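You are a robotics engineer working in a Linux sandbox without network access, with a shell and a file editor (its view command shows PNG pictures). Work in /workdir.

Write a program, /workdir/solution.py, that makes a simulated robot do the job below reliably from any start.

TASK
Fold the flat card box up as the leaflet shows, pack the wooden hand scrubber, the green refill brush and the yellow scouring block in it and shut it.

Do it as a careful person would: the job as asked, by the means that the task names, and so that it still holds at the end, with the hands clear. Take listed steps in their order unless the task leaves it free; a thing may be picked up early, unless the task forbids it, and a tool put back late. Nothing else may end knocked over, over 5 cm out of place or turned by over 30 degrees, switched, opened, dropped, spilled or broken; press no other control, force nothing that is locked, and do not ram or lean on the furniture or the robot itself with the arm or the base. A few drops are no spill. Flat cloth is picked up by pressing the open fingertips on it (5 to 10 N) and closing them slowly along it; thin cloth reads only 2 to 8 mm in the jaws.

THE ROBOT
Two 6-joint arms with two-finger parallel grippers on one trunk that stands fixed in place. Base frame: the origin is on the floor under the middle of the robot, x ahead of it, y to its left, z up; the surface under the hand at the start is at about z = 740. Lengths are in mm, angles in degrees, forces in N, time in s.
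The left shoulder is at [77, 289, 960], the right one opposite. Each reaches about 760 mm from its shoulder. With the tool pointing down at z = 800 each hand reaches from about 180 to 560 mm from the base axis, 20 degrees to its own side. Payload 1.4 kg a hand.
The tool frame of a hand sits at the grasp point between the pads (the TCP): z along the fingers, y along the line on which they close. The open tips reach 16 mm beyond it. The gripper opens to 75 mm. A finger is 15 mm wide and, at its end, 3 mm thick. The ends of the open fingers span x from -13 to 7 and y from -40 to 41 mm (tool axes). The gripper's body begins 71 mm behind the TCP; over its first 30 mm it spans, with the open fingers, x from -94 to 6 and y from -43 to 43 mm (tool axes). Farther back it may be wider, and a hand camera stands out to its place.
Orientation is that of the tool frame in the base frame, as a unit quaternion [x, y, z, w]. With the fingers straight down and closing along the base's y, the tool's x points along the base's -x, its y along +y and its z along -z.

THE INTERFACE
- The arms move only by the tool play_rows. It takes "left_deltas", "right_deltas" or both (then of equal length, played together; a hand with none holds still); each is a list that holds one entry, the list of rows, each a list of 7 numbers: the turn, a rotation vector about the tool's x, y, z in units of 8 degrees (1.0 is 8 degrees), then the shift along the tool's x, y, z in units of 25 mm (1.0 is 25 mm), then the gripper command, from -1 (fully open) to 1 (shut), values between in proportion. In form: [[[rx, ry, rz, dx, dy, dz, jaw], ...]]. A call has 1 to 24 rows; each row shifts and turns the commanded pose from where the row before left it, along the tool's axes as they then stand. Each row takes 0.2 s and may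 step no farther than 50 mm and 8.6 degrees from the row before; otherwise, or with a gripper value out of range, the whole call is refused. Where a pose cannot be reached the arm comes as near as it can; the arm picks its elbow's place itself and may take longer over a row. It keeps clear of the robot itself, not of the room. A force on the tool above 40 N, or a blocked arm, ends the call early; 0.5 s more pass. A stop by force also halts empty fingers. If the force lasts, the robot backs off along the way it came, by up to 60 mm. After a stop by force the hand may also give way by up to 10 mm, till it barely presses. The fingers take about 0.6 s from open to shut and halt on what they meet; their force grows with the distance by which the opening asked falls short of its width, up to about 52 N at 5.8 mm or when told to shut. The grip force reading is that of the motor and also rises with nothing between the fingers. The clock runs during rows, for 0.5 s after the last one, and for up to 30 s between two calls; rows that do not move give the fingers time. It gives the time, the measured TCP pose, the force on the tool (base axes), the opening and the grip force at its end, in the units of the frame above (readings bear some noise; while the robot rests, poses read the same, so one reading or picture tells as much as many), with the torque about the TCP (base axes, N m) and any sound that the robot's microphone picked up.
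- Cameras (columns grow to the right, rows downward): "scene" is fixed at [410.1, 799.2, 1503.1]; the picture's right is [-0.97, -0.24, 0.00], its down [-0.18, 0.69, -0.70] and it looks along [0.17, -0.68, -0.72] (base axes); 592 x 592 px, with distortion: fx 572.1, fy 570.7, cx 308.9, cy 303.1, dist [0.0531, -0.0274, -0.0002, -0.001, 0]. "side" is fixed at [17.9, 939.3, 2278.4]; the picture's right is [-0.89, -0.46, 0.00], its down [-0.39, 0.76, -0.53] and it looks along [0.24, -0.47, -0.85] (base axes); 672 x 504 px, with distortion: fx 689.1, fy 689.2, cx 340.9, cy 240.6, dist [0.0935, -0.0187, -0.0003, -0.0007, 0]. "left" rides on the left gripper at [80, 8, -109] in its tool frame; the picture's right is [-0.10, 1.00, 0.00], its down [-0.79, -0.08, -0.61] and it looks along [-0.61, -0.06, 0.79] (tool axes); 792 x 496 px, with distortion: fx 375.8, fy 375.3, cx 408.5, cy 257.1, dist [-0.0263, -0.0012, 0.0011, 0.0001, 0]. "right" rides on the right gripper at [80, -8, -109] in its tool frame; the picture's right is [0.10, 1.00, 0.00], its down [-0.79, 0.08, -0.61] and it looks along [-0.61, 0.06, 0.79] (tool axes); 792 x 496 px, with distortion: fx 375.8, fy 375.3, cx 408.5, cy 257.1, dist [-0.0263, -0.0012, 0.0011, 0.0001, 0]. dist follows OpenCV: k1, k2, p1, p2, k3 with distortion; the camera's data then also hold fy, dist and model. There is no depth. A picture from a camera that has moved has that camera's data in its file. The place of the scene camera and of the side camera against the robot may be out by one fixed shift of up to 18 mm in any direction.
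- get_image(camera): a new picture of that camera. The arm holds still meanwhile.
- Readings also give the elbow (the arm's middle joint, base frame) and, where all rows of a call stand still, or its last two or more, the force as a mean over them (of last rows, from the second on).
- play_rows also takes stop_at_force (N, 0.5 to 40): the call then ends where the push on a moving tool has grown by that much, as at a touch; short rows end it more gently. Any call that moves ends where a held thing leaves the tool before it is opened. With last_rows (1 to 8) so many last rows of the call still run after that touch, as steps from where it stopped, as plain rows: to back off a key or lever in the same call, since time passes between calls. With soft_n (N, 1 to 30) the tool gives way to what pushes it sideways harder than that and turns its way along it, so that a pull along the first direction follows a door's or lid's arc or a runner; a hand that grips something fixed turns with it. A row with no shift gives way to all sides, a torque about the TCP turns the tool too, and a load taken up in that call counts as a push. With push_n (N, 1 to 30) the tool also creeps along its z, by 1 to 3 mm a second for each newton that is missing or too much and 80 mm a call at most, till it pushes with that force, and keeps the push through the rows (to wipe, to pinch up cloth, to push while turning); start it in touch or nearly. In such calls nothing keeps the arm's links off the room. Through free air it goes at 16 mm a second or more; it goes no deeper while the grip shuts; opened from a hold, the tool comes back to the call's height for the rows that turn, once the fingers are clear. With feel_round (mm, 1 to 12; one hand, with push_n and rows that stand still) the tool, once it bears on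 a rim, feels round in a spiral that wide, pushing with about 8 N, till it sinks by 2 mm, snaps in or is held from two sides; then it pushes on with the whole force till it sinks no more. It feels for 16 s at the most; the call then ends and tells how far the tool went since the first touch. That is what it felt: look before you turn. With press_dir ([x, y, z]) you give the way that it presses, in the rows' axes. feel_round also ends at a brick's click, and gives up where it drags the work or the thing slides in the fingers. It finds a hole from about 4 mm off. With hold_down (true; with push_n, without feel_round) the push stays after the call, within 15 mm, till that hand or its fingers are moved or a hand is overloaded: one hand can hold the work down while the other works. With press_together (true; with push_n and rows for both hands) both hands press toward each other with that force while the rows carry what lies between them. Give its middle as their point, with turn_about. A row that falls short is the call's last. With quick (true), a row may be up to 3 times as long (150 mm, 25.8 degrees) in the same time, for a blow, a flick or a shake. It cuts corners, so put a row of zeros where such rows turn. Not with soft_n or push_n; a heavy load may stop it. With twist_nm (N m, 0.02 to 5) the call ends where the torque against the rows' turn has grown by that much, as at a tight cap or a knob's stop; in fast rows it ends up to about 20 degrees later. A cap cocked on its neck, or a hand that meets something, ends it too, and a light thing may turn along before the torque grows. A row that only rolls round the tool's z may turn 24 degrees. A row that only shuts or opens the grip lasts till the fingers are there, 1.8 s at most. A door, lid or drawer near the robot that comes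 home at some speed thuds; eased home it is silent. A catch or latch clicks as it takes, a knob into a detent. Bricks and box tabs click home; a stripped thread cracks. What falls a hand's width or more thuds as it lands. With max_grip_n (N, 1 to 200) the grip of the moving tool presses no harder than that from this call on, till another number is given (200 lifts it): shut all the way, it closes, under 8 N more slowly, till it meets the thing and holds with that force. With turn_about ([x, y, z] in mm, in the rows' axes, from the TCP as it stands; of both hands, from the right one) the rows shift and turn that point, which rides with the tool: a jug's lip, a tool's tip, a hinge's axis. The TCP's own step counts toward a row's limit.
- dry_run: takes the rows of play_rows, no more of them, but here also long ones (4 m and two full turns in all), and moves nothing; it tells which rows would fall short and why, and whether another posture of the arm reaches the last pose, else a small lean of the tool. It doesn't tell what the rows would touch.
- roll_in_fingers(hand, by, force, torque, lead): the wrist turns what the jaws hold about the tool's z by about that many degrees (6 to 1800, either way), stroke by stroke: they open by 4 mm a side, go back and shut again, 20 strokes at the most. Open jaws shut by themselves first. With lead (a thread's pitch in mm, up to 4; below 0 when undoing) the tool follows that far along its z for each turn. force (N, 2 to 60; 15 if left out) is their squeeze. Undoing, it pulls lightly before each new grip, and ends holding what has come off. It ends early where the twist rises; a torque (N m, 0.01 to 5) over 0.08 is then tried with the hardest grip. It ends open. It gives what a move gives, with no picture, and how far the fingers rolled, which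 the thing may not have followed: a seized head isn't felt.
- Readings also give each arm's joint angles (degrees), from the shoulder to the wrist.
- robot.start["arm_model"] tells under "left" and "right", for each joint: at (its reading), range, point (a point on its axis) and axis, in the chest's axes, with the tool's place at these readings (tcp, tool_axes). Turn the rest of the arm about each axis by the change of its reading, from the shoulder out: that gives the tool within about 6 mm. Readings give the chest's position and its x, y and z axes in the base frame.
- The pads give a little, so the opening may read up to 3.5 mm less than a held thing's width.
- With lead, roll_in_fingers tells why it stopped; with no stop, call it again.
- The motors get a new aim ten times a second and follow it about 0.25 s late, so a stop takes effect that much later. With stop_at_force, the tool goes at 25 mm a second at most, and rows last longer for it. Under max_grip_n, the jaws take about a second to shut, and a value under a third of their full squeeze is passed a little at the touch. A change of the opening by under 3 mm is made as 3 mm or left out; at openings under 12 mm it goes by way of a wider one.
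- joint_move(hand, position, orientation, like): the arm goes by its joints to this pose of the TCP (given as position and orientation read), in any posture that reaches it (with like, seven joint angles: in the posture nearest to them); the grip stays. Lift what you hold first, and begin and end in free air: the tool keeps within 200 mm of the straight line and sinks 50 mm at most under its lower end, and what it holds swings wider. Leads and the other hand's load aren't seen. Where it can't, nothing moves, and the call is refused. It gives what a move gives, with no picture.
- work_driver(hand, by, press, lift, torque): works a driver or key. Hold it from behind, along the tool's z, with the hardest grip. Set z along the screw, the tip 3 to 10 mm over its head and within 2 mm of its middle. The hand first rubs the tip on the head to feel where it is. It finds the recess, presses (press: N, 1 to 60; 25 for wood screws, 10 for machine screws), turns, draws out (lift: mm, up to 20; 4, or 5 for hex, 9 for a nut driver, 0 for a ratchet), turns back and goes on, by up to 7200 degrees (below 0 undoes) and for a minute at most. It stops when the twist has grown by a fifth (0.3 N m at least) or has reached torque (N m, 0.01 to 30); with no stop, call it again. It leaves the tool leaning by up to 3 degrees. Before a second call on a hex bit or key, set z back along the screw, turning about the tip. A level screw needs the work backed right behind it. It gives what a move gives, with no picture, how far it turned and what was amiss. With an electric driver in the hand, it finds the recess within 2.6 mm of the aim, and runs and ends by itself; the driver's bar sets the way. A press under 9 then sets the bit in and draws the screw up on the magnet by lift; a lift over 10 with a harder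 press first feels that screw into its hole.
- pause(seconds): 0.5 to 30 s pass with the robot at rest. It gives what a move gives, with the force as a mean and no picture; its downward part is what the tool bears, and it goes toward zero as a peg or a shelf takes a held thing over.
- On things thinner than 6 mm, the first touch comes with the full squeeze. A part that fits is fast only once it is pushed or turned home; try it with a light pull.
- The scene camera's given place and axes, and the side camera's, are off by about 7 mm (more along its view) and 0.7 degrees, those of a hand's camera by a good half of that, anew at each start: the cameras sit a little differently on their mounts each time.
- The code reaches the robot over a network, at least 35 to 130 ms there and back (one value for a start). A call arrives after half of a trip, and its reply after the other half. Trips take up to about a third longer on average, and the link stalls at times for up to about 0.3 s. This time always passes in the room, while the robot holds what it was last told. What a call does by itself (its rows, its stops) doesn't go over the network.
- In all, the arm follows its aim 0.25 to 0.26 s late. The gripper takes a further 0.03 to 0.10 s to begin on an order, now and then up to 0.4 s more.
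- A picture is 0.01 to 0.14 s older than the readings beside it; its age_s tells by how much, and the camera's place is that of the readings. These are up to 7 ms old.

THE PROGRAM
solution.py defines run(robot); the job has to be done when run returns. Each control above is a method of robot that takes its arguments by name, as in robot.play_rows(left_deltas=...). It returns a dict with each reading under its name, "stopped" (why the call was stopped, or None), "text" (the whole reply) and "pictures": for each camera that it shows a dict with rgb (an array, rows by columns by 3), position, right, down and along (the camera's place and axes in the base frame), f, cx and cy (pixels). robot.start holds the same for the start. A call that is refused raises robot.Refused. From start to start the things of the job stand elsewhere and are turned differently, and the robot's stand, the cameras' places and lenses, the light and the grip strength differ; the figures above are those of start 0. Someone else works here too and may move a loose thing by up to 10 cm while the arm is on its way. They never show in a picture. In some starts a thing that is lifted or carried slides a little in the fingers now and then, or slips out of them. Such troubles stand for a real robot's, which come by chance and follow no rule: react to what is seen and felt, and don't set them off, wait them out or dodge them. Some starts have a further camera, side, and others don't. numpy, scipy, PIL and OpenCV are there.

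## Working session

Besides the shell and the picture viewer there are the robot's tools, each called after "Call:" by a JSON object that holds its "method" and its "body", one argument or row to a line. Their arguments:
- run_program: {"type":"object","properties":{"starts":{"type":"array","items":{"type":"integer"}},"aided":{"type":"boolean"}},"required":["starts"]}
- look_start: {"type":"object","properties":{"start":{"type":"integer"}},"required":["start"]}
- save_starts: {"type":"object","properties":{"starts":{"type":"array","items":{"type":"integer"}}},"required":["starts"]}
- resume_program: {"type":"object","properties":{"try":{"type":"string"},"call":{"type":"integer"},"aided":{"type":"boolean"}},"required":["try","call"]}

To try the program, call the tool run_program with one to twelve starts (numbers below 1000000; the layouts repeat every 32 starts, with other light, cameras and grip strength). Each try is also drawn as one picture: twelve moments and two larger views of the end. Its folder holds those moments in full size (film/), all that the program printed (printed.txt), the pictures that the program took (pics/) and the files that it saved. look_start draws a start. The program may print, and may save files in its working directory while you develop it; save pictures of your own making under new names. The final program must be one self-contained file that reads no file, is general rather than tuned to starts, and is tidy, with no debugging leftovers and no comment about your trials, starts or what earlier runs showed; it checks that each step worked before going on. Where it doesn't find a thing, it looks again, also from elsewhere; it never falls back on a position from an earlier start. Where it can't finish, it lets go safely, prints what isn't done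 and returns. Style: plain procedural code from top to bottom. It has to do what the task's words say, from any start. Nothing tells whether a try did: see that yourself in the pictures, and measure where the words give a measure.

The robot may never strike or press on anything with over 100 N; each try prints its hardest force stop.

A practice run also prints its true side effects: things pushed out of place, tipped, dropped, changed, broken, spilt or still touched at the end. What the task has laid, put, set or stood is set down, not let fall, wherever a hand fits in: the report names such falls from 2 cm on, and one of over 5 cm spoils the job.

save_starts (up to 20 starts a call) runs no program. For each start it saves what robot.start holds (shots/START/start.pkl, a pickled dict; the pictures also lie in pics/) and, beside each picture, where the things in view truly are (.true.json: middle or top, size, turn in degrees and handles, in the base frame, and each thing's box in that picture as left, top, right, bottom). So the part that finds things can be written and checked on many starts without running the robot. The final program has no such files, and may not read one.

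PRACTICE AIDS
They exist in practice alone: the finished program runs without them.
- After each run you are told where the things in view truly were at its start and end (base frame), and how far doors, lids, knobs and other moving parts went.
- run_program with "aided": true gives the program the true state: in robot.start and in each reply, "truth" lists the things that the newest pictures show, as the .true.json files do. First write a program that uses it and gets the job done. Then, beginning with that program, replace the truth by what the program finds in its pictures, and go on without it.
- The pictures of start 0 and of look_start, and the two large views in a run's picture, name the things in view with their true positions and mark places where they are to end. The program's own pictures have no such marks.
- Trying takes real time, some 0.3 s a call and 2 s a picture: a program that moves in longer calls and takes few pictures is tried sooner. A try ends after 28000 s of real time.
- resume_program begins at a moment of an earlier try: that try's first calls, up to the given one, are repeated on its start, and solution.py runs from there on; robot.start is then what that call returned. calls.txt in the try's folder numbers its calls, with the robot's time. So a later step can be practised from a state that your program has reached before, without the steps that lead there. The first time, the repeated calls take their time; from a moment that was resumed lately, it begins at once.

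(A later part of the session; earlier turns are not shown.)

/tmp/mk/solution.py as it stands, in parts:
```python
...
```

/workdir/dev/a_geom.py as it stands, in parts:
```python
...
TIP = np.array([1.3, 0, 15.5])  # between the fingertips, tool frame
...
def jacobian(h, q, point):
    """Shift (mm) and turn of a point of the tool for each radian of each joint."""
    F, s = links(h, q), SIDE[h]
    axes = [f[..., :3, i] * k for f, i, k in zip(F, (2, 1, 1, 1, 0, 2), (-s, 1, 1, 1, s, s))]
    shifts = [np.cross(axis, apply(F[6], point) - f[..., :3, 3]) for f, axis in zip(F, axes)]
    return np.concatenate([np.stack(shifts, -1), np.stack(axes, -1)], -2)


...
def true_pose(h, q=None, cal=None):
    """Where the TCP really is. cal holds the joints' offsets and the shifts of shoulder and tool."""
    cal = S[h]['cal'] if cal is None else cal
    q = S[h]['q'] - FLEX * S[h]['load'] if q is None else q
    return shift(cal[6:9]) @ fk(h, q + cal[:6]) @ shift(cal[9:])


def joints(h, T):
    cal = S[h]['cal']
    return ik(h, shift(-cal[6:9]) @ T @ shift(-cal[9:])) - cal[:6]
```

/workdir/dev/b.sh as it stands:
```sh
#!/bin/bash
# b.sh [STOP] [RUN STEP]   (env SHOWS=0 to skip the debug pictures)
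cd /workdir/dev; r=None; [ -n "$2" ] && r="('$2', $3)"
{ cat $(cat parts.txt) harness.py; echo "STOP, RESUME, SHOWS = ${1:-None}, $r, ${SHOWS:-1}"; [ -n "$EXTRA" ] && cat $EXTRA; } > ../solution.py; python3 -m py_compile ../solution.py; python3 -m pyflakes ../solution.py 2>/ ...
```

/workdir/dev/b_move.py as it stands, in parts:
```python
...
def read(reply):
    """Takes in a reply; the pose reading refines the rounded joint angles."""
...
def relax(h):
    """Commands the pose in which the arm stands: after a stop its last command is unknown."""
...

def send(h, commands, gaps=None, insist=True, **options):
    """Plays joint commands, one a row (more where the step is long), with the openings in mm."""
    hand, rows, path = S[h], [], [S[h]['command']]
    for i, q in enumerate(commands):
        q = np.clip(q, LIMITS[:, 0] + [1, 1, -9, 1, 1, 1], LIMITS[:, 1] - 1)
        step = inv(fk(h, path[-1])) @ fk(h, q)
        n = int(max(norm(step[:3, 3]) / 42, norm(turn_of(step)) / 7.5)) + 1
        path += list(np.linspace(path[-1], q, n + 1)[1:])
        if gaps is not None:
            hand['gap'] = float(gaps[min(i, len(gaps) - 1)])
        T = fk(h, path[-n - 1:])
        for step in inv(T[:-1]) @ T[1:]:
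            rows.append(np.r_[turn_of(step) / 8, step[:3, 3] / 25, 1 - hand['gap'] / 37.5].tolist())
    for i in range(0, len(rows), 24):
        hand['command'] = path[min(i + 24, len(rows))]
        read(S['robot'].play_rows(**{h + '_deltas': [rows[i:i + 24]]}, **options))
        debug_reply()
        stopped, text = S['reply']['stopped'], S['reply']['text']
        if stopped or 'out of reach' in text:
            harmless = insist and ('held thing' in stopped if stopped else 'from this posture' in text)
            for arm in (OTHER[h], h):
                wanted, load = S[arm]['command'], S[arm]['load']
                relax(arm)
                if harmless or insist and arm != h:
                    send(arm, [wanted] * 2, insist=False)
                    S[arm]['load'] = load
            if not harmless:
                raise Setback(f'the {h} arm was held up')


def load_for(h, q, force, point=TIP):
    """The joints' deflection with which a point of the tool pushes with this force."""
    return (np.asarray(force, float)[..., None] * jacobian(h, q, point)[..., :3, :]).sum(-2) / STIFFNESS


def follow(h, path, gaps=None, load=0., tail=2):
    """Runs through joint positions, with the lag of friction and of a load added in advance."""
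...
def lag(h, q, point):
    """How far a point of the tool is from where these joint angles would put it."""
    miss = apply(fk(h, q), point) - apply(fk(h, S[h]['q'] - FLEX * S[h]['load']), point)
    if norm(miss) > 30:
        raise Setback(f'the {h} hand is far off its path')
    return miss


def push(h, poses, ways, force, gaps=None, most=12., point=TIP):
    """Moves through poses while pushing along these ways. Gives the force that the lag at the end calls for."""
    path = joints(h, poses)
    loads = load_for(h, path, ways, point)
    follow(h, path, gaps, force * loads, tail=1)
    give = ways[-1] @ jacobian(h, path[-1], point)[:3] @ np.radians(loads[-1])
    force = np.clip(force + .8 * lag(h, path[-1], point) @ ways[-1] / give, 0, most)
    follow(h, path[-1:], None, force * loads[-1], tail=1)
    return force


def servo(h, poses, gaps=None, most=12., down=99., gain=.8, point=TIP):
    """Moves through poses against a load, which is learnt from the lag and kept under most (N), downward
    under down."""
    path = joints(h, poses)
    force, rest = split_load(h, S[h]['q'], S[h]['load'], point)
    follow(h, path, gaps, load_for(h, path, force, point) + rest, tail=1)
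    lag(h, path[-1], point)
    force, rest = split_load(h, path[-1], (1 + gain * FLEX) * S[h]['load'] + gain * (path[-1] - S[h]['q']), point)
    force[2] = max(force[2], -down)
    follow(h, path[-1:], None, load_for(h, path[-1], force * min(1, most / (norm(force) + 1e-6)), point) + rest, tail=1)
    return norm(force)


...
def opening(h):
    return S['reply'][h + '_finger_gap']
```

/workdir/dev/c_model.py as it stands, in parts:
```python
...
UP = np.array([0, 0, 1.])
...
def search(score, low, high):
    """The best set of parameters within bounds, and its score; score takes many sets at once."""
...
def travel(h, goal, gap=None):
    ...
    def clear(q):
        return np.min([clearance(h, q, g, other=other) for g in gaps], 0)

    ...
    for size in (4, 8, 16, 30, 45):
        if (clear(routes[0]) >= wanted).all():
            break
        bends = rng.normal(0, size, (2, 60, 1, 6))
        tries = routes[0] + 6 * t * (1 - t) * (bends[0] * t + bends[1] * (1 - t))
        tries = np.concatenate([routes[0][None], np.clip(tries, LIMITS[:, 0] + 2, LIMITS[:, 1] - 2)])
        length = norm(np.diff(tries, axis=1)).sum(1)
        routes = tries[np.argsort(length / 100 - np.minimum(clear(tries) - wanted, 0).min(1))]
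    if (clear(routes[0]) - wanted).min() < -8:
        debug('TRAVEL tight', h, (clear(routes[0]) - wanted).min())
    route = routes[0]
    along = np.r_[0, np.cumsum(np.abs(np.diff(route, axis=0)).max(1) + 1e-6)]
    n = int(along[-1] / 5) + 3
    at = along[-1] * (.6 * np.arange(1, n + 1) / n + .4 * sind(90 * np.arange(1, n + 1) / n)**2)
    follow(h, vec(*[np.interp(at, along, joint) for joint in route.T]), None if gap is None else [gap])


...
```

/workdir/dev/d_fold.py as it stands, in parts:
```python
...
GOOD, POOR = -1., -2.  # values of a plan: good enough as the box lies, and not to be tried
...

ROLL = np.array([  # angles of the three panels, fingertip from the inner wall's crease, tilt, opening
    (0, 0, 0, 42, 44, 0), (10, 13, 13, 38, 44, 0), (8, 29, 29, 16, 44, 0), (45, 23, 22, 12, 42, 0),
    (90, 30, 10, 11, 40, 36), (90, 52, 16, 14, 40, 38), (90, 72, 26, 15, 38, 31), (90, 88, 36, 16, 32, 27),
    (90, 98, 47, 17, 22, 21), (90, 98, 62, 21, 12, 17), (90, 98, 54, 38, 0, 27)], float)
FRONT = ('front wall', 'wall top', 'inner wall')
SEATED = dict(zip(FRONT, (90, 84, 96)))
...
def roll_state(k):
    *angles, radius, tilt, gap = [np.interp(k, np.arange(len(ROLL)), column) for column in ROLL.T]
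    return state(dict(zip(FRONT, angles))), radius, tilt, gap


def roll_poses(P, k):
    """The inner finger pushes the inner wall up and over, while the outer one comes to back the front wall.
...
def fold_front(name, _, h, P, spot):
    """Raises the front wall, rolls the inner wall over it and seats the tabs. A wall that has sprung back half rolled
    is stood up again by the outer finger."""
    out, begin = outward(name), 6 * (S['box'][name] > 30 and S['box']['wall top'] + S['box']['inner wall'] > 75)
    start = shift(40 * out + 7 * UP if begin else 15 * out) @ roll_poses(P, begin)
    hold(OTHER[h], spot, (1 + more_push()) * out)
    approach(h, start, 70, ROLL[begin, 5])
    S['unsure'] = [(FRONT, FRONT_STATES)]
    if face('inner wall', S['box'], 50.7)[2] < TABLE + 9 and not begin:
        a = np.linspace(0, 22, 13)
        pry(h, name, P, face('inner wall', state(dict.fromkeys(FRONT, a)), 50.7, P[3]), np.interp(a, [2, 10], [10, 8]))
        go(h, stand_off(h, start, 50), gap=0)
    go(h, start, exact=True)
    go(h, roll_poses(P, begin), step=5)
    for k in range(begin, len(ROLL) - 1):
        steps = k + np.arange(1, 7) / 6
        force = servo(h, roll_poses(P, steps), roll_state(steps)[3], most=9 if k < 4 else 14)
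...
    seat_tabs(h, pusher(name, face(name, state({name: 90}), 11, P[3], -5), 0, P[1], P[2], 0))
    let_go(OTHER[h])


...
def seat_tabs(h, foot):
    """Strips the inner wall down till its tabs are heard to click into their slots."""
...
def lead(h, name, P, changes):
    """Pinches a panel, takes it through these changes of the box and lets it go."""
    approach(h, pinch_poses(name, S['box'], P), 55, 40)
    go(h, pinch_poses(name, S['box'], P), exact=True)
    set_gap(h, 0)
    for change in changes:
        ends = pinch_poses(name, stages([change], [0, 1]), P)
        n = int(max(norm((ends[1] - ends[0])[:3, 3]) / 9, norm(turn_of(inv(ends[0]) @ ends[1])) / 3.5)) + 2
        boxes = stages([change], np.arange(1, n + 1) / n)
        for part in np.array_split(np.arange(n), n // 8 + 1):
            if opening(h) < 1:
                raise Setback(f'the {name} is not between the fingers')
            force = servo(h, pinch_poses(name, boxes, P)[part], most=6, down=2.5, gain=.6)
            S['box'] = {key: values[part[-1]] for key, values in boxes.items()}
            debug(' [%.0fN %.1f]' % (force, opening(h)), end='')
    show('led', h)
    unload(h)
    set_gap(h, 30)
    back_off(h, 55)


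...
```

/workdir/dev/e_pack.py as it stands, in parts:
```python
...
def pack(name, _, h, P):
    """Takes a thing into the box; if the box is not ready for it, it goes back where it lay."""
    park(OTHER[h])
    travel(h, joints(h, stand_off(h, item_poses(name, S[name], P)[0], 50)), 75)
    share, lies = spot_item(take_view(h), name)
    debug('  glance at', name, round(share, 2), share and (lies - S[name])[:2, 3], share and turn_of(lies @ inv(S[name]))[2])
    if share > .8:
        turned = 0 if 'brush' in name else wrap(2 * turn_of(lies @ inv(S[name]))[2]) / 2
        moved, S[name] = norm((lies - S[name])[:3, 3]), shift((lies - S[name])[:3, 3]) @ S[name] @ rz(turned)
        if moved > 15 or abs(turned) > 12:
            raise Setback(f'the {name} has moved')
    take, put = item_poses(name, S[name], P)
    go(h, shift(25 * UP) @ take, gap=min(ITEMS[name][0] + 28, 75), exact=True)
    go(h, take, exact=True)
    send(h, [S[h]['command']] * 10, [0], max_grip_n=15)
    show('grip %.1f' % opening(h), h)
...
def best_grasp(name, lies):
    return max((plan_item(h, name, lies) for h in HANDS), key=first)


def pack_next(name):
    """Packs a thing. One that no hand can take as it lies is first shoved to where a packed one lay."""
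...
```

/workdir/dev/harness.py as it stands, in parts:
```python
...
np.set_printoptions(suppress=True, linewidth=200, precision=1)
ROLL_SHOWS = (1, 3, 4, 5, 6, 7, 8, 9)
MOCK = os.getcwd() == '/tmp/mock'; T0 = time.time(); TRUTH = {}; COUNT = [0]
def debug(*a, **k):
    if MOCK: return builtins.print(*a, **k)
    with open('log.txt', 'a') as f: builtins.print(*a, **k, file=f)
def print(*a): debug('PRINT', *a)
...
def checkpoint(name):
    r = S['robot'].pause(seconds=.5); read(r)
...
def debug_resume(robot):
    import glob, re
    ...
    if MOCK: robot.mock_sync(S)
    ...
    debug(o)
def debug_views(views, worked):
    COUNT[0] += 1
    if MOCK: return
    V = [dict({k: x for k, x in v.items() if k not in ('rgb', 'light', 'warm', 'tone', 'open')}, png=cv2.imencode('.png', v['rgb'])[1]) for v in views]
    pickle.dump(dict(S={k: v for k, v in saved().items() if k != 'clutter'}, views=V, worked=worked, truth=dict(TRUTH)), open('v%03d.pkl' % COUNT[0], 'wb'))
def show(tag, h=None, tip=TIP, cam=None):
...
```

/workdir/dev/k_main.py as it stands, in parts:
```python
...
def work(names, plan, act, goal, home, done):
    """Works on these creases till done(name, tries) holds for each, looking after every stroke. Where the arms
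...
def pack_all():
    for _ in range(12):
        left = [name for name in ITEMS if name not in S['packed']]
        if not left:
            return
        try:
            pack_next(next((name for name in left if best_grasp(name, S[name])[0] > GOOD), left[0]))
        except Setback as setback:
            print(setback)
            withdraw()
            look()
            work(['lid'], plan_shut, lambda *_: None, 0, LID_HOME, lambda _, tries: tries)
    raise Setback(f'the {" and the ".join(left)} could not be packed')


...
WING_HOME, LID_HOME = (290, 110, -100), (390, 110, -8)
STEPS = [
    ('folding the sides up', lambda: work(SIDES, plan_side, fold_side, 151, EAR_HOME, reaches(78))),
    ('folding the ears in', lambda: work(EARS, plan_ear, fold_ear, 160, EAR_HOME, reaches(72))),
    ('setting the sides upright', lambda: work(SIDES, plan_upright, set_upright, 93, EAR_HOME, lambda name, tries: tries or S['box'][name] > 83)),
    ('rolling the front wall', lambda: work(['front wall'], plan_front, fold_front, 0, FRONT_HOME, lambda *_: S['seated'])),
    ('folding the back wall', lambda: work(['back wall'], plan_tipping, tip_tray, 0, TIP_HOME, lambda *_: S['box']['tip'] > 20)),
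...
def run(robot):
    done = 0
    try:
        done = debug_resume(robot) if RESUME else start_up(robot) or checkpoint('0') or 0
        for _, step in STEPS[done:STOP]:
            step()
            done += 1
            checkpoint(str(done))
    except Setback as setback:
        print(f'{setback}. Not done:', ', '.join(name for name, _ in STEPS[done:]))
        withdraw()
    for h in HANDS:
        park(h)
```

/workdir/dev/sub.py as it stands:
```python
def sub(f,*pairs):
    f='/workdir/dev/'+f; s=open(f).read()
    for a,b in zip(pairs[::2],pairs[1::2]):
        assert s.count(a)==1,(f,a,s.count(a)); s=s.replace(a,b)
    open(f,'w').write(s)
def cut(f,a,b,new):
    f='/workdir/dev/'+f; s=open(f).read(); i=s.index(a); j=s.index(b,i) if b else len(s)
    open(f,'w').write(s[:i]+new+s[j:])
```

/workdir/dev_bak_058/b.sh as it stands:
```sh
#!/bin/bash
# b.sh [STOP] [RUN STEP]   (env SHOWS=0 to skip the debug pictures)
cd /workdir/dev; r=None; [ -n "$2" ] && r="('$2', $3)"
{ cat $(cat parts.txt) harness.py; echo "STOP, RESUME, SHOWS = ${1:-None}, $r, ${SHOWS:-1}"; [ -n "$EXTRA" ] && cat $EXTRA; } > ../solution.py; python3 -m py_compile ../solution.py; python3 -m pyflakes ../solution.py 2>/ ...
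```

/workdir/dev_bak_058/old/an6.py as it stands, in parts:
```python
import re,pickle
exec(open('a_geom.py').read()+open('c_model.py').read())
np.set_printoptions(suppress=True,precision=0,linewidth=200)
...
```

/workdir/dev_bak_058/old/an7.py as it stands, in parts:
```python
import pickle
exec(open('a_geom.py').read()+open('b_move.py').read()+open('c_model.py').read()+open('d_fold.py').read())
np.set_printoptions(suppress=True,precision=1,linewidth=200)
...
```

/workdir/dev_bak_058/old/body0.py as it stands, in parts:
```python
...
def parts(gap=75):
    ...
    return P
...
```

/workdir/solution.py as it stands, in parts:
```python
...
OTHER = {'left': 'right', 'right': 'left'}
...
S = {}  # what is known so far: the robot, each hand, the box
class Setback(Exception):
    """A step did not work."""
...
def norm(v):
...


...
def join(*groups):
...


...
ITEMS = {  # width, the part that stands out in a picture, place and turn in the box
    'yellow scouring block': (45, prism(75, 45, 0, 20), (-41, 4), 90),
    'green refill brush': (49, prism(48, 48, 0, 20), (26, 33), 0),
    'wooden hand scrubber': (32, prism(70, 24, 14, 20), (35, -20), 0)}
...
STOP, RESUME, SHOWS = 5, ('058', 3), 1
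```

```bash
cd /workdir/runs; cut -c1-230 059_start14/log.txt
```

```text
  in place front wall -13.73
  place [380 100   0] -0.84
  route [409.   97.7 -94.7] [380 100   0] [ 1.3 23.8 15.7] [65. 68. 68. 68. 51. 38. 30. 22. 22. 27. 20. 20.]
  carry right right side [ 30.  -11.3 -27.5  -0.9] 4 -0.06
  #1 glance right 85/92 at 411 100 -95 err [-0.1  1.7  0.5]
 [0N 2.1] [0N 2.1] [0N 2.1] [0N 2.1] [0N 2.1] [1N 2.1]    led tip [ 98.8 -10.5  31.6] F [ 5.  4. -0.]
  #2 look 0.79 at 381 94 -0 err [-2.8 -0.4  0.4] LS=88 RS=87 LF=83(86) RF=87 LB=89 RB=92(88)
== front wall 0 right [  7.6  12.   -0.4 -17.2] -1.62
  #3 glance left 51/56 at 381 94 0 err [-1.9 -0.2  0.7]
    holds tip [ 0.6 55.   6.8] F [-2.  4. 30.]
  #4 glance right 65/66 at 384 92 -0 err [-6.8  3.8  0.6]
    table tip [ -19.  -193.7    0.9] F [-2. -1. 10.]
    bears tip [ -21.6 -191.5    1.2] F [ -4. -14.   2.]
    pried err [-7.1  4.1  0.6] LF=86 RB=88 FW=8 WT=22 tip [ -18.9 -184.3   73.5] F [ 3.  3. -0.]
    k1 1N gap 0 tip [ -18.7 -169.3   32.5] F [ 1. -1. -0.]
    k2 2N gap 0 err [-7.5  4.7  0.7] LF=86 RB=88 FW=18 WT=33 IW=5 r,off [ 9.4 -9. ] tip [ -15.2 -144.2   26. ] F [ 2. -1.  1.]
    k3 2N gap 0 tip [ -16.3 -122.3   55.9] F [ 0. -3. -3.]
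    k4 2N gap 36 err [-7.6  4.8  0.8] LS=85 LF=92 RF=90 RB=88 FW=90 WT=32 IW=4 r,off [21.2 -4.5] tip [-14.8 -77.1  68.3] F [-1. -2.  3.]
    k5 3N gap 39 err [-7.8  4.9  0.7] LS=85 LF=93 RF=91 RB=88 FW=91 WT=45 IW=8 r,off [19.7 -1.4] tip [-16.4 -70.7  59.4] F [ 1. -3.  6.]
    k6 9N gap 31 err [-7.8  4.8  0.8] LS=85 LF=103 RF=114 RB=88 FW=91 WT=56 IW=10 r,off [15.5 -0.2] tip [-15.4 -67.5  54.9] F [ -3. -11.  12.]
    k7 15N gap 27 err [-8.   4.7  0.8] LS=85 LF=107 RF=121 RB=88 FW=92 WT=71 IW=11 r,off [12.   0.7] tip [-15.4 -68.   50.1] F [ -2. -14.  19.]
    k8 21N gap 24 err [-8.1  4.6  0.8] LF=108 RF=110 RB=88 FW=91 WT=74 IW=14 r,off [11.9  0.8] tip [-15.7 -68.3  50.9] F [ -4. -15.  23.]
    k9 22N gap 21 err [-8.   4.1  0.8] LF=108 RF=111 RB=88 FW=91 WT=78 IW=13 r,off [10.2  0.3] tip [-15.1 -69.   52.9] F [ -2. -11.  25.]
PRINT the right hand is far off its path
  #13 look 0.82 at 391 87 -1 err [-1.2 -0.9  0.3] LS=83(86) RS=92(89) LF=86 RF=88 LB=91(87) RB=90 FW=52 WT=53(45) IW=0(4)
  in place front wall -2.14
  place [380 100   0] -0.6
  route [391.3  86.6  -0.6] [380 100   0] [-0.4  0.2  0.1] [83. 83. 88. 87. 86. 85. 85. 84. 83. 82. 81. 81.]
  carry right left side [30.  -0.1 -0.1  0.2] 2 -0.0
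  #14 glance right 59/75 at 391 89 0 err [-1.4  1.3  1.4]
 [1N 2.1] [1N 2.1]    led tip [-99.8  -0.2  31.7] F [0. 0. 2.]
  #15 look 0.91 at 379 97 -1 err [-4.5 -1.6  0.5] LS=82 RS=91 LF=86 RF=88 LB=90(87) RB=90 FW=52 WT=50(45) IW=-2(4)
== front wall 0 right [  8.8  12.   -0.3 -17.1] -0.9
  #16 glance left 63/67 at 381 99 -1 err [-2.4  0.   0.6]
    holds tip [-14.3  56.8   6.9] F [-5.  4. 27.]
  #17 glance right 65/91 at 379 102 -0 err [-4.9  3.6  1. ]
    k1 1N gap 0 tip [ -21.3 -169.3   29.4] F [ 0. -1.  2.]
    k2 1N gap 0 err [-5.   4.5  1.1] LB=87 WT=45 IW=4 r,off [-31.1 -30.8] tip [ -20.5 -145.    25.6] F [ 3.  1. -3.]
    k3 1N gap 0 tip [ -17.7 -120.8   57.5] F [-3. -2.  2.]
    k4 2N gap 36 err [-5.1  4.9  1.2] RS=88 LB=87 FW=82 WT=54 IW=5 r,off [-20.8  -1.2] tip [-18.  -82.2  58.5] F [ 1. -1.  3.]
    k5 2N gap 39 err [-5.5  4.9  1.1] RS=88 LF=95 LB=87 FW=89 WT=58 IW=6 r,off [16.5 -1.6] tip [-17.  -73.3  54.9] F [-4. -5.  3.]
    k6 5N gap 31 err [-5.6  4.9  1.2] LS=84 RS=88 LF=98 RF=93 LB=87 FW=91 WT=66 IW=9 r,off [13.9 -0.4] tip [-16.4 -68.4  51.5] F [-4. -7.  8.]
    k7 11N gap 28 err [-5.5  4.8  1.2] LS=86 RS=88 LF=98 RF=99 LB=87 FW=91 WT=75 IW=14 r,off [12.9  0.5] tip [-16.5 -68.2  48.6] F [ -4. -11.  13.]
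    k8 16N gap 22 err [-5.6  4.8  1.2] LS=89 LF=96 RF=96 LB=87 FW=91 WT=81 IW=32 r,off [11.1  1.1] tip [-16.9 -69.9  45.9] F [ -0. -12.  20.]
    k9 19N gap 18 err [-5.6  4.7  1.2] LS=90 LF=93 RF=93 LB=87 FW=91 WT=98 IW=40 r,off [11.6  1.3] tip [-17.2 -71.4  42.3] F [-2. -9. 17.]
    k10 11N gap 27 err [-5.7  4.6  1.2] LS=90 LF=91 RF=91 LB=87 FW=90 WT=97 IW=60 r,off [42.4  0.9] tip [-11.  -67.8  14.4] F [ 0. -9.  0.]
    squeezed gap 8.3 err [-5.7  4.5  1.3] LS=88 LF=90 LB=87 FW=90 WT=70 IW=110 tip [ -9.1 -76.1  18. ] F [-1. -4. -2.]
    strip 10 gap 9.1 grip 11 err [-5.8  5.   1.2] LS=89 LF=90 LB=87 FW=90 WT=77 IW=103 tip [ -9. -76.  14.] F [ 1. -1. 11.]
  ODD click, click None []
    strip 16 gap 9.1 grip 11 err [-5.8  5.   1.2] LS=89 LF=90 LB=87 FW=90 WT=80 IW=101 tip [ -8.4 -75.9  15.5] F [ 2.  2. 12.]
  #29 look 0.92 at 384 97 -1 err [-1.4  0.3  0.6] LS=90 RS=90 LF=86(90) RF=88 LB=90(87) RB=90 FW=90 WT=84(79) IW=96(100)
CHECKPOINT 4 961.4 real 1370 cpu 18
  in place back wall -1.45
  place [390 110 -35] -0.3
  route [383.7  97.2  -0.9] [390 110 -35] [ 0.5 -1.  -0.7] [87. 84. 81. 79. 77. 76. 74. 73. 72. 71. 71. 71.]
  carry left right side [30.  -0.2 -0.1  0.6] 2 -0.0
  #30 glance left 48/51 at 385 96 -1 err [ 0.3 -0.5 -0.1]
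 [0N 2.1] [1N 2.1]    led tip [98.7  0.  32.6] F [-4.  0.  2.]
  #31 look 0.82 at 391 111 -35 err [-4.4 -0.5  0.2] LS=90 RS=90 LF=86(90) RF=88 LB=90(87) RB=90 FW=90 WT=84(79) IW=96(100)
== back wall 0 left left side [ 30.  -45.   48.8   0.2] -0.29
  #32 glance left 83/86 at 394 115 -36 err [-1.4  3.4 -0.1]
 [2N 1.9] [2N 1.9] [2N 1.9] [1N 1.9] [0N 1.9] [0N 1.9] [0N 1.9]    led tip [-96.7  68.9  45. ] F [-1.  1. -3.]
  #33 look 0.88 at 391 113 -35 err [-3.1 -0.1  0.7  0.8] LS=90 RS=90 LF=86(90) RF=88 LB=90(87) RB=90(87) FW=90 WT=84(79) IW=96(100) BW=35
CHECKPOINT 5 1071.0 real 1514 cpu 27
```

```bash
cd /workdir/dev; cat > ed.py <<'EOF'
from sub import *
cut('d_fold.py', "ROLL = np.array([", "FRONT = ('front wall'", '''ROLL = np.array([  # angles of the three panels, fingertip from the inner wall's crease, tilt, opening
    (0, 0, 0, 42, 44, 0), (10, 13, 13, 38, 44, 0), (8, 29, 29, 16, 44, 0), (45, 23, 22, 12, 42, 0),
    (90, 30, 10, 14, 40, 36), (90, 48, 17, 22, 40, 46), (90, 68, 27, 23, 38, 41), (90, 86, 37, 20, 32, 31),
    (90, 98, 47, 17, 22, 21), (90, 98, 62, 21, 12, 17), (90, 98, 54, 38, 0, 27)], float)
''')
cut('d_fold.py', "    for k in range(begin, len(ROLL) - 1):", "    seat_tabs(h, pusher", '''    force = 2
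    for k in range(begin, len(ROLL) - 1):
        steps = k + np.arange(1, 7) / 6
        poses, gaps = roll_poses(P, steps), roll_state(steps)[3]
        if k < 4:
            servo(h, poses, gaps, most=9)
        else:
            # The wall is only just kept upright: pressed inward, it would swing the ears into the inner wall's way.
            inward = -np.outer(np.interp(steps, [4, 6, 8], [3, .5, 3.5]), out)
            force = push(h, poses, np.tile(-UP, (6, 1)), min(force, 5) if k == 9 else force, gaps, 17, beside=inward)
            for _ in range(2):
                if (true_pose(h) - poses[-1])[2, 3] > 4 and force < 17:
                    force = push(h, poses[-1:], -UP[None], force, most=17, beside=inward[-1:])
        show('k%d %.0fN gap %.0f' % (k + 1, force, opening(h)), h, TIP, h if k in ROLL_SHOWS else None)
''')
cut('b_move.py', "def push(", "def servo(", '''def push(h, poses, ways, force, gaps=None, most=12., point=TIP, beside=(0, 0, 0)):
    """Moves through poses while pushing along these ways, and with a set force beside that. Gives the force that the
    lag at the end calls for."""
    path = joints(h, poses)
    loads, steady = load_for(h, path, ways, point), load_for(h, path, beside, point)
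    follow(h, path, gaps, force * loads + steady, tail=1)
    give = ways[-1] @ jacobian(h, path[-1], point)[:3] @ np.radians(loads[-1])
    force = np.clip(force + .8 * lag(h, path[-1], point) @ ways[-1] / give, 0, most)
    follow(h, path[-1:], None, force * loads[-1] + steady[-1], tail=1)
    return force


''')
EOF
python3 ed.py; ./b.sh 4 058 3; timeout 500 python3 mock2.py 058_start14 3 2>&1 | head -8 | cut -c1-200
```

```text
  in place front wall -13.73
  place [380 100   0] -0.84
  route [409.   97.7 -94.7] [380 100   0] [ 1.3 23.8 15.7] [65. 68. 68. 68. 51. 38. 30. 22. 22. 27. 20. 20.]
  carry right right side [ 30.  -11.3 -27.5  -0.9] 4 -0.06
== front wall 0 right [  8.5  12.   -1.  -15.2] -0.84
CHECK 4 cpu 8 rows 591
== back wall 0 left left side [ 30.  -15.2  26.2  -0.5] -0.76
CHECK 5 cpu 9 rows 731
```

Call:
{"method": "resume_program", "body": {
  "try": "058_start14",
  "call": 414,
  "aided": true
}}

```text
start 14: the program ran to its end; ended at 979 s after 180 calls; force stops 0; side effects: none; picture: runs/060_start14/film.png
truly, at the start (base frame, mm): flat card box middle [431.0, 197.0, 741.0], turned 25.0 degrees; wooden hand scrubber middle [429.0, -173.0, 754.0], turned -68.0 degrees; flat card box inside top [430.0, 198.0, 743.0], turned 25.0 degrees; green refill brush middle [511.0, -150.0, 754.0], turned 108.0 degrees; yellow scouring block middle [591.0, -121.0, 754.0], turned -75.0 degrees; flat card box left side middle [319.0, 144.0, 741.0], turned to -0.0 degrees (shut 90.0, open 0.0); flat card box left front ear middle [363.0, 51.0, 741.0], turned to -0.0 degrees (shut 90.0, open 0.0); flat card box left back ear middle [276.0, 237.0, 741.0], turned to 0.0 degrees (shut 90.0, open 0.0); flat card box front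 wall middle [475.0, 103.0, 741.0], turned to -0.0 degrees (shut 90.0, open 0.0); grey order tray middle [510.0, -147.0, 746.0], turned -72.0 degrees; flat card box wall top middle [488.0, 77.0, 741.0], turned to -0.0 degrees (shut 90.0, open 0.0); flat card box inner wall middle [500.0, 50.0, 741.0], turned to 0.0 degrees (shut 90.0, open 0.0); flat card box back wall middle [386.0, 290.0, 741.0], turned to -0.0 degrees (shut 90.0, open 0.0); flat card box left lid wing middle [242.0, 334.0, 741.0], turned to 0.0 degrees (shut 90.0, open 0.0); flat card box right side middle [542.0, 250.0, 741.0], turned to -0.0 degrees (shut 90.0, open 0.0); flat card box right front ear middle [586.0, 157.0, 741.0], turned to -0.0 degrees (shut 90.0, open 0.0)
truly, at the end (base frame, mm): flat card box middle [377.0, 98.0, 742.0], turned -1.0 degrees; wooden hand scrubber middle [426.0, -181.0, 754.0], turned -70.0 degrees; flat card box inside top [377.0, 99.0, 743.0], turned -1.0 degrees; green refill brush middle [509.0, -161.0, 754.0], turned 106.0 degrees; yellow scouring block middle [590.0, -135.0, 754.0], turned -77.0 degrees; flat card box lid flap middle [381.0, 392.0, 741.0], turned to 0.0 degrees (shut 90.0, open 0.0); flat card box left lid wing middle [268.0, 304.0, 742.0], turned to 0.1 degrees (shut 90.0, open 0.0); flat card box lid middle [380.0, 299.0, 741.0], turned to -0.0 degrees (shut 90.0, open 0.0); flat card box right lid wing middle [492.0, 300.0, 742.0], turned to 0.4 degrees (shut 90.0, open 0.0); flat card box left back ear middle [310.0, 174.0, 769.0], turned to 86.5 degrees (shut 90.0, open 0.0); flat card box back wall middle [378.0, 201.0, 742.0], turned to 0.0 degrees (shut 90.0, open 0.0); flat card box right back ear middle [445.0, 171.0, 768.0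], turned to 88.1 degrees (shut 90.0, open 0.0); flat card box left side middle [280.0, 99.0, 768.0], turned to 88.7 degrees (shut 90.0, open 0.0); grey order tray middle [508.0, -158.0, 746.0], turned -75.0 degrees
truly, parts that move: flat card box left side turns from 90 (shut) to 0 (open) degrees: -0 at the start, -0 to 90.3 on the way, 88.7 at the end; flat card box left front ear turns from 90 (shut) to 0 (open) degrees: -0 at the start, -0 to 97.4 on the way, 89.6 at the end; flat card box left back ear turns from 90 (shut) to 0 (open) degrees: 0 at the start, 0 to 86.8 on the way, 86.5 at the end; flat card box front wall turns from 90 (shut) to 0 (open) degrees: -0 at the start, -0 to 90.7 on the way, 89.6 at the end; flat card box wall top turns from 90 (shut) to 0 (open) degrees: -0 at the start, -0 to 97.6 on the way, 80.1 at the end; flat card box inner wall turns from 90 (shut) to 0 (open) degrees: 0 at the start, 0 to 109.4 on the way, 99 at the end; flat card box back wall turns from 90 (shut) to 0 (open) degrees: -0 at the start, -1 to 1.4 on the way, 0 at the end; flat card box left lid wing turns from 90 (shut) to 0 (open) degrees: 0 at the start, 0 to 0.1 on the way, 0.1 at the end
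```

```bash
cd /workdir/runs; cut -c1-230 060_start14/log.txt
```

```text
  in place front wall -13.73
  place [380 100   0] -0.84
  route [409.   97.7 -94.7] [380 100   0] [ 1.3 23.8 15.7] [65. 68. 68. 68. 51. 38. 30. 22. 22. 27. 20. 20.]
  carry right right side [ 30.  -11.3 -27.5  -0.9] 4 -0.06
  #1 glance right 87/91 at 411 100 -95 err [-0.4  1.6  0.4]
 [0N 2.1] [0N 2.1] [0N 2.1] [0N 2.1] [0N 2.1] [0N 2.1]    led tip [ 98.5 -11.4  32.2] F [-6. -6.  0.]
  #2 look 0.83 at 382 93 -0 err [-2.6 -0.7  0.5] LS=87 RS=87 LF=83(86) RF=86 LB=89(87) RB=92(88)
== front wall 0 right [  7.5  12.   -0.5 -14. ] -1.78
  #3 glance left 67/73 at 383 94 -0 err [-0.9 -0.7  0.7]
    holds tip [ 6.6 56.   8.1] F [-4.  4. 28.]
  #4 glance right 62/62 at 384 92 -0 err [-5.8  4.1  0.7]
    table tip [ -14.4 -192.8    1. ] F [-2. -2. 10.]
    bears tip [ -16.2 -191.7    1. ] F [ -5. -16.   4.]
    pried err [-6.5  4.6  0.8] LF=86 LB=87 RB=88 FW=8 WT=25 tip [ -15.5 -181.6   72.2] F [ 3.  3. -0.]
    k1 2N gap 0 tip [ -15.1 -169.    33. ] F [ 4. -0. -2.]
    k2 2N gap 0 err [-7.2  5.4  0.8] LF=86 LB=87 RB=88 FW=16 WT=38 IW=5 r,off [ 9.4 -7.7] tip [ -12.7 -143.4   25.4] F [-3. -2.  2.]
    k3 2N gap 0 tip [ -12.6 -120.8   55.9] F [ 0. -3. -2.]
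    k4 2N gap 36 err [-7.4  5.6  0.8] LF=91 RF=90 LB=87 RB=88 FW=89 WT=39 IW=5 r,off [20.8 -3.9] tip [-12.5 -74.8  65.9] F [3. 1. 0.]
    k5 2N gap 46 err [-7.4  5.6  0.9] LF=94 RF=92 LB=87 RB=88 FW=91 WT=50 IW=8 r,off [23.  -1.7] tip [-13.4 -69.6  57.7] F [ 1. -3.  4.]
    k6 4N gap 41 err [-7.6  5.7  1. ] LF=96 RF=96 LB=87 RB=88 FW=91 WT=68 IW=11 r,off [21.5 -0.5] tip [-12.9 -64.5  48.8] F [ 1. -4. 10.]
    k7 7N gap 32 err [-7.6  5.6  1. ] LF=97 RF=97 LB=87 RB=88 FW=91 WT=82 IW=16 r,off [16.7 -0.1] tip [-12.7 -66.1  44.5] F [ 0. -6. 14.]
  ODD None stopped in row 7 (right hand): the held thing left the tool; the commanded pose is now the measured one []
    k8 7N gap 21 err [-7.8  5.7  1. ] LS=90 RS=90 LF=90 RF=90 LB=87 RB=88 FW=90 WT=97 IW=47 r,off [17.   0.1] tip [-13.7 -69.7  35.9] F [ 4. -3.  9.]
  ODD None stopped in row 2 (right hand): the held thing left the tool; the commanded pose is now the measured one []
  ODD None stopped in row 3 (right hand): the held thing left the tool; the commanded pose is now the measured one []
PRINT the right arm was held up
  #12 look 0.86 at 389 86 -1 err [-1.7 -0.4  0.7] LS=83(86) RS=94(89) LF=90(86) RF=88 LB=92(87) RB=90 FW=48(52) WT=38(56) IW=67(34)
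  in place front wall -2.03
  place [380 100   0] -0.59
  route [388.8  85.8  -1.1] [380 100   0] [-0.4  0.2  0.1] [78. 82. 82. 82. 83. 84. 83. 83. 82. 81. 81. 80.]
  carry left right side [30.  -0.1 -0.1  0.2] 2 -0.0
  #13 glance left 33/46 at 395 87 -2 err [ 4.3  0.4 -0.4]
 [0N 2.1] [0N 2.1]    led tip [92.7  0.9 32.1] F [ 4. -4.  1.]
  #14 look 0.95 at 372 100 0 err [-3.6 -0.6  0.8] LS=84 RS=91 LF=89(86) RF=88 LB=89(86) RB=89 FW=52 WT=34(56) IW=57(34)
== front wall 0 right [  8.2   6.9  -0.9 -17.1] -0.42
  #15 glance left 66/71 at 374 100 0 err [-1.8 -0.5  0.7]
    holds tip [-4.5 49.   5.9] F [-1.  5. 29.]
  #16 glance right 67/89 at 368 98 -0 err [-7.8 -1.9  0.4]
    k7 3N gap 29 err [-7.8 -1.4  0.6] LS=87 RS=89 LB=86 FW=88 WT=73 IW=43 r,off [22.6 -1.4] tip [-14.6 -63.5  41.4] F [-2. -5.  5.]
  ODD None stopped in row 7 (right hand): the held thing left the tool; the commanded pose is now the measured one []
    k8 3N gap 20 err [-8.  -1.2  0.7] LS=89 LF=93 RF=91 LB=86 FW=90 WT=91 IW=52 r,off [17.7 -3.4] tip [-14.7 -65.3  38.7] F [ 4. -1.  3.]
  ODD None stopped in row 7 (right hand): the held thing left the tool; the commanded pose is now the measured one []
    k9 4N gap 14 err [-7.9 -1.   0.6] LS=90 LB=86 FW=89 WT=97 IW=63 r,off [17.6 -3.3] tip [-15.1 -68.3  37.2] F [-3. -8.  5.]
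    k10 5N gap 27 err [-8.  -1.   0.7] LS=90 LB=86 FW=90 WT=96 r,off [36.9 -4.2] tip [-14.7 -61.6  23.7] F [-2. -7.  6.]
  ODD None stopped in row 4 (right hand): the held thing left the tool; the commanded pose is now the measured one []
    down 27 tip [-13.2 -64.1   9.8] F [2. 5. 3.]
    squeezed gap 8.5 err [-8.2 -0.4  0.8] LS=88 LB=86 FW=90 WT=71 IW=109 tip [-15.3 -71.   10.8] F [ 2.  3. -3.]
  ODD click, click None []
    strip 10 gap 9.3 grip 12 err [-8.2 -0.1  0.8] LS=89 LB=86 FW=90 WT=80 IW=100 tip [-14.6 -71.3   7.7] F [ 1.  2. 12.]
  #23 look 0.93 at 375 98 -1 err [-1.7 -0.1  0.5] LS=90 RS=90 LF=89 RF=88 LB=89(86) RB=89 FW=90 WT=84(80) IW=96(99)
CHECKPOINT 4 971.0 real 418 cpu 17
```

```bash
cd /workdir/dev; cat > ed.py <<'EOF'
from sub import *
sub('b_move.py', "def send(h, commands, gaps=None, insist=True, **options):\n    \"\"\"Plays joint commands, one a row (more where the step is long), with the openings in mm.\"\"\"",
"def send(h, commands, gaps=None, retries=3, **options):\n    \"\"\"Plays joint commands, one a row (more where the step is long), with the openings in mm. A stop ends the\n    push of both arms, so it is taken up again: by this arm only if that was not what held it up.\"\"\"")
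cut('b_move.py', "        stopped, text = S['reply']", "\n\ndef load_for", '''        stopped, text = S['reply']['stopped'] or '', S['reply']['text']
        if stopped or 'out of reach' in text:
            harmless = 'held thing' in stopped or OTHER[h] + ' hand' in stopped if stopped else 'from this posture' in text
            for arm in (OTHER[h], h):
                wanted, load, share = S[arm]['command'], S[arm]['load'], .8 if arm + ' hand): the force' in stopped else 1
                relax(arm)
                if retries and (harmless or arm != h):
                    send(arm, [wanted - (1 - share) * load] * 2, retries=retries - 1)
                    S[arm]['load'] = share * load
            if not (harmless and retries):
                raise Setback(f'the {h} arm was held up')
''')
sub('b_move.py', "    return norm(force)\n", "    debug(' [%.0fN %.1f]' % (norm(force), opening(h)), end='')\n")
sub('d_fold.py', "force = servo(h, pinch_poses", "servo(h, pinch_poses", "            debug(' [%.0fN %.1f]' % (force, opening(h)), end='')\n", "")
sub('c_model.py', """    if (clear(routes[0]) - wanted).min() < -8:
        debug('TRAVEL tight', h, (clear(routes[0]) - wanted).min())
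""", """    debug_tight(h, clear(routes[0]), wanted)
""")
sub('k_main.py', """    done = 0
    try:
        done = debug_resume(robot) if RESUME else start_up(robot) or checkpoint('0') or 0
        for _, step in STEPS[done:STOP]:
            step()
            done += 1
            checkpoint(str(done))
""", """    done = 0
    try:
        start_up(robot)
        for _, step in STEPS:
            step()
            done += 1
""")
sub('harness.py', "def debug_views(", """def debug_tight(h, clear, wanted):
    if (clear - wanted).min() < -8: debug('TRAVEL tight', h, clear[::2].round())
_start_up = start_up
def start_up(robot):
    n = debug_resume(robot) if RESUME else _start_up(robot) or checkpoint('0') or 0
    STEPS[:] = [(name, lambda step=step, i=i: (step(), checkpoint(str(i + 1)))) for i, (name, step) in enumerate(STEPS)][n:STOP]
def debug_views(""", "ROLL_SHOWS = (1, 3, 4, 5, 6, 7, 8, 9)", "ROLL_SHOWS = (1, 5, 7, 9)")
sub('e_pack.py', """    if share > .8:
        turned""", """    if share < .4 and S['attempt'] % 3 < 2:
        raise Setback(f'the {name} is no longer where it was')
    if share > .8:
        turned""")
sub('k_main.py', """    for _ in range(12):
        left = [name for name in ITEMS if name not in S['packed']]
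        if not left:
            return
        try:
            pack_next(next((name for name in left if best_grasp(name, S[name])[0] > GOOD), left[0]))
        except Setback as setback:
""", """    S['attempt'] = 0
    for _ in range(14):
        left = [name for name in ITEMS if name not in S['packed']]
        if not left:
            return
        try:
            pack_next(next((name for name in left if best_grasp(name, S[name])[0] > GOOD), left[0]))
            S['attempt'] = 0
        except Setback as setback:
            attempt = S['attempt'] + 1
""", """            work(['lid'], plan_shut, lambda *_: None, 0, LID_HOME, lambda _, tries: tries)
""", """            work(['lid'], plan_shut, lambda *_: None, 0, LID_HOME, lambda _, tries: tries)
            S['attempt'] = attempt
""")
EOF
python3 ed.py
cat > final.py <<'EOF'
# final.py : builds the finished program from the parts, without the debug lines
import re,subprocess
src=''.join(open('/workdir/dev/'+p).read() for p in open('/workdir/dev/parts.txt').read().split())
src=''.join(l for l in src.splitlines(True) if not re.match(r'\s*(debug\w*|show|checkpoint)\(',l))
head=open('/workdir/dev/head.txt').read()
open('/workdir/solution.py','w').write(head+src)
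compile(src,'s','exec')
assert not re.search(r'debug|show\(|checkpoint|RESUME',src), re.findall(r'.*(?:debug|show\(|checkpoint|RESUME).*',src)
print(len(src.splitlines()),'lines; longest',max(map(len,src.splitlines())))
EOF
cat > head.txt <<'EOF'
"""Folds the flat card box, packs the three things in it and shuts it.

The hand cameras first look at the flat blank from many postures, which gives each arm's errors. From then on a model
of the box is fitted to pictures after every stroke, and each stroke is planned on that model: one hand holds the card
down, the other one folds. Where the arms can't reach a crease, the box is slid to where they can.
"""
EOF
python3 final.py; python3 -m pyflakes ../solution.py; python3 -c "import pyflakes" 
```

```text
2012 lines; longest 146
python3.13: No module named pyflakes
Traceback (most recent call last):
  File "<string>", line 1, in <module>
    import pyflakes
ModuleNotFoundError: No module named 'pyflakes'
```

```bash
cd /workdir/dev; ./b.sh; cat allmock.sh mk0.py; cp ../solution.py /tmp/sol_mock.py; (timeout 570 ./allmock.sh 0 1 2 3 4 5 6 7 8 9 10 11 12 13 14 15 >/dev/null 2>&1); ls /tmp/mk | wc -l
```

```text
#!/bin/bash
# allmock.sh [layouts] : kinematic dry runs from the synthetic checkpoints
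mkdir -p /tmp/mk; cp /workdir/solution.py /tmp/mk/solution.py
echo ${@:-$(seq 0 31)} | tr ' ' '\n' | xargs -P 2 -I{} sh -c 'OPENBLAS_NUM_THREADS=1 SOL=/tmp/mk/solution.py nice -n 15 python3 /workdir/dev/mock2.py syn_start{} 0 > /tmp/mk/{}.txt 2>&1'
# synthetic checkpoints 0 for all layouts, from the start pictures and the truth
exec(open('/workdir/dev/off.py').read())
import os
from vlib import truth, boxpose
ims=[]
EDGES=[262,150,215,170,170,328,215,150,170,245,262,222,222,200,278,170,228,262,170,170,160,170,170,290,175,262,172,160,290,298,272,285]
for n in range(32):
    st=pickle.load(open(f'/workdir/shots/{n}/start.pkl','rb')); T=truth(n)
    S.update(attempt=0,clicks=0,clutter=[],edge=0,loose=set(),unsure=[],seated=False,packed={})
    for h in HANDS: S[h]=dict(cal=np.zeros(12),load=np.zeros(6),gap=75)
    read(st)
    for h in HANDS: S[h].update(command=S[h]['q'],mount=inv(read_pose(h))@camera_pose(st['pictures'][h]))
    x,y,yaw=boxpose(T); S['box']=dict(FLAT,tip=0.,x=x,y=y,yaw=np.degrees(yaw))
    for name in ITEMS: S[name]=shift([*T[name]['centre'][:2],744])@rz(T[name]['yaw'])
    views=[make_view(p,camera_pose(p)) for p in st['pictures'].values()]
    survey(views); S['edge']=EDGES[n]
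    seen=np.zeros(GRID.shape[:2],bool)
    for v in views[:]:
        if v['rgb'].shape[1]<790: seen|=sample(v['open'],pixels(v,GRID))>.99
    bare=(S['clutter'][0][1]>0); bare=distance_transform_edt(~bare)<=1.01
    near=distance_transform_edt(~footprint(S['box']))*5
    bare|=(distance_transform_edt(seen)<4)&(GRID[...,0]<640)&(np.abs(GRID[...,1])<450); bare|=near<22; bare|=(GRID[...,0]<420)&(np.abs(GRID[...,1]-75)<380)
    C=np.array([S[k][:3,3] for k in ITEMS]); u=np.linalg.svd(C-C.mean(0))[2][0]
    t=T.get('grey order tray'); F=shift([*t['centre'][:2],740])@rz(t['yaw']) if t else shift(C.mean(0))@rz(atand(u[1],u[0])+90)
    X=np.abs(apply(inv(F),GRID)); bare&=~((X[...,0]<66)&(X[...,1]<144))
    low=np.min([norm(GRID-S[name][:3,3]) for name in ITEMS],0)<140
    S['clutter']=[(height,np.maximum(distance_transform_edt(free)*5-5,0)) for height,free in ((26,bare),(60,bare|low))]
    os.makedirs(f'/workdir/runs/syn_start{n}',exist_ok=True)
    pickle.dump({k:v for k,v in S.items() if k!='reply'},open(f'/workdir/runs/syn_start{n}/ck_0.pkl','wb'))
    a,b=[c[1]>0 for c in S['clutter']]
    im=np.zeros(a.shape+(3,),np.uint8); im[b]=(0,120,200); im[a]=(90,90,90); im[footprint(S['box'])]=(255,255,255); im[GRID[...,0]<S['edge']]//=2
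    im=np.ascontiguousarray(im[::-1,::-1]); cv2.putText(im,'%d e%d'%(n,S['edge']),(4,16),0,.5,(0,255,0),1); ims.append(im)
cv2.imwrite('/tmp/maps.png',np.vstack([np.hstack(ims[i:i+6]+[ims[0]*0]*(6-len(ims[i:i+6]))) for i in range(0,32,6)]))
33
```

```bash
cd /workdir/dev; pkill -f mock2.py; sleep 1; (nohup ./allmock.sh 14 15 16 17 18 19 20 21 22 23 24 25 26 27 28 29 30 31 >/dev/null 2>&1 &); cat > mksum.py <<'EOF'
import re,sys,os
for n in map(int,sys.argv[1:]):
    t=open(f'/tmp/mk/{n}.txt').read()
    o=[]
    for l in t.split('\n'):
        if l.startswith('=='):
            v=float(l.split()[-1]); 
            if v<-1: o.append('%s %s %.1f'%(' '.join(l.split()[1:4])[:16],'',v))
        elif l.startswith('PRINT') or 'Error' in l: o.append('!'+l[6:70])
        elif l.startswith('  drag'): o.append('drag')
        elif l.startswith('  shove'): o.append('shove')
        elif l.startswith('TRAVEL'): o.append('tight')
    ck=re.findall(r'CHECK (\d+) cpu (\d+) rows (\d+)',t)
    print(n,ck[-1] if ck else None,'carries',t.count('  carry'),'; '.join(o)[:400])
EOF
python3 mksum.py $(seq 0 13)
```

```text
0 ('10', '63', '4588') carries 5 !the yellow scouring block is no longer where it was; !the yellow scouring block is no longer where it was; !the green refill brush is no longer where it was; !the green refill brush is no longer where it was; !the wooden hand scrubber is no longer where it was; !the wooden hand scrubber is no longer where it was
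1 ('10', '71', '4678') carries 5 drag; !the yellow scouring block is no longer where it was; !the yellow scouring block is no longer where it was; !the green refill brush is no longer where it was; !the green refill brush is no longer where it was; !the wooden hand scrubber is no longer where it was; !the wooden hand scrubber is no longer where it was
2 ('10', '81', '4250') carries 5 right back ear  -1.3; !the yellow scouring block is no longer where it was; !the yellow scouring block is no longer where it was; !the green refill brush is no longer where it was; !the green refill brush is no longer where it was; !the wooden hand scrubber is no longer where it was; !the wooden hand scrubber is no longer where it was
3 ('10', '98', '4717') carries 8 front wall 0  -1.3; !the yellow scouring block is no longer where it was; !the yellow scouring block is no longer where it was; !the green refill brush is no longer where it was; !the green refill brush is no longer where it was; !the wooden hand scrubber is no longer where it was; !the wooden hand scrubber is no longer where it was
4 ('10', '79', '4405') carries 6 right back ear  -1.2; !the yellow scouring block is no longer where it was; !the yellow scouring block is no longer where it was; !the green refill brush is no longer where it was; !the green refill brush is no longer where it was; !the wooden hand scrubber is no longer where it was; !the wooden hand scrubber is no longer where it was
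5 ('10', '86', '4482') carries 6 right back ear  -1.5; !the yellow scouring block is no longer where it was; !the yellow scouring block is no longer where it was; !the green refill brush is no longer where it was; !the green refill brush is no longer where it was; !the wooden hand scrubber is no longer where it was; !the wooden hand scrubber is no longer where it was
6 ('10', '63', '4590') carries 5 !the yellow scouring block is no longer where it was; !the yellow scouring block is no longer where it was; !the green refill brush is no longer where it was; !the green refill brush is no longer where it was; !the wooden hand scrubber is no longer where it was; !the wooden hand scrubber is no longer where it was
7 ('10', '65', '4274') carries 4 !the yellow scouring block is no longer where it was; !the yellow scouring block is no longer where it was; !the green refill brush is no longer where it was; !the green refill brush is no longer where it was; !the wooden hand scrubber is no longer where it was; !the wooden hand scrubber is no longer where it was
8 ('10', '94', '4669') carries 5 drag; front wall 0  -1.4; !the yellow scouring block is no longer where it was; !the yellow scouring block is no longer where it was; !the green refill brush is no longer where it was; !the green refill brush is no longer where it was; !the wooden hand scrubber is no longer where it was; !the wooden hand scrubber is no longer where it was
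9 ('10', '99', '4631') carries 7 right back ear  -1.1; !the yellow scouring block is no longer where it was; !the yellow scouring block is no longer where it was; !the green refill brush is no longer where it was; !the green refill brush is no longer where it was; !the wooden hand scrubber is no longer where it was; !the wooden hand scrubber is no longer where it was
10 ('10', '67', '4516') carries 4 tight; !the green refill brush is no longer where it was; !the green refill brush is no longer where it was; !the wooden hand scrubber is no longer where it was; !the wooden hand scrubber is no longer where it was; pack yellow scou  -2.6; shove; !the yellow scouring block is no longer where it was; !the yellow scouring block is no longer where it was
11 ('10', '60', '4425') carries 4 !the yellow scouring block is no longer where it was; !the yellow scouring block is no longer where it was; !the green refill brush is no longer where it was; !the green refill brush is no longer where it was; !the wooden hand scrubber is no longer where it was; !the wooden hand scrubber is no longer where it was
12 ('10', '67', '4291') carries 4 !the yellow scouring block is no longer where it was; !the yellow scouring block is no longer where it was; !the green refill brush is no longer where it was; !the green refill brush is no longer where it was; !the wooden hand scrubber is no longer where it was; !the wooden hand scrubber is no longer where it was
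13 ('10', '71', '4495') carries 4 !the yellow scouring block is no longer where it was; !the yellow scouring block is no longer where it was; !the green refill brush is no longer where it was; !the green refill brush is no longer where it was; !the wooden hand scrubber is no longer where it was; !the wooden hand scrubber is no longer where it was
```

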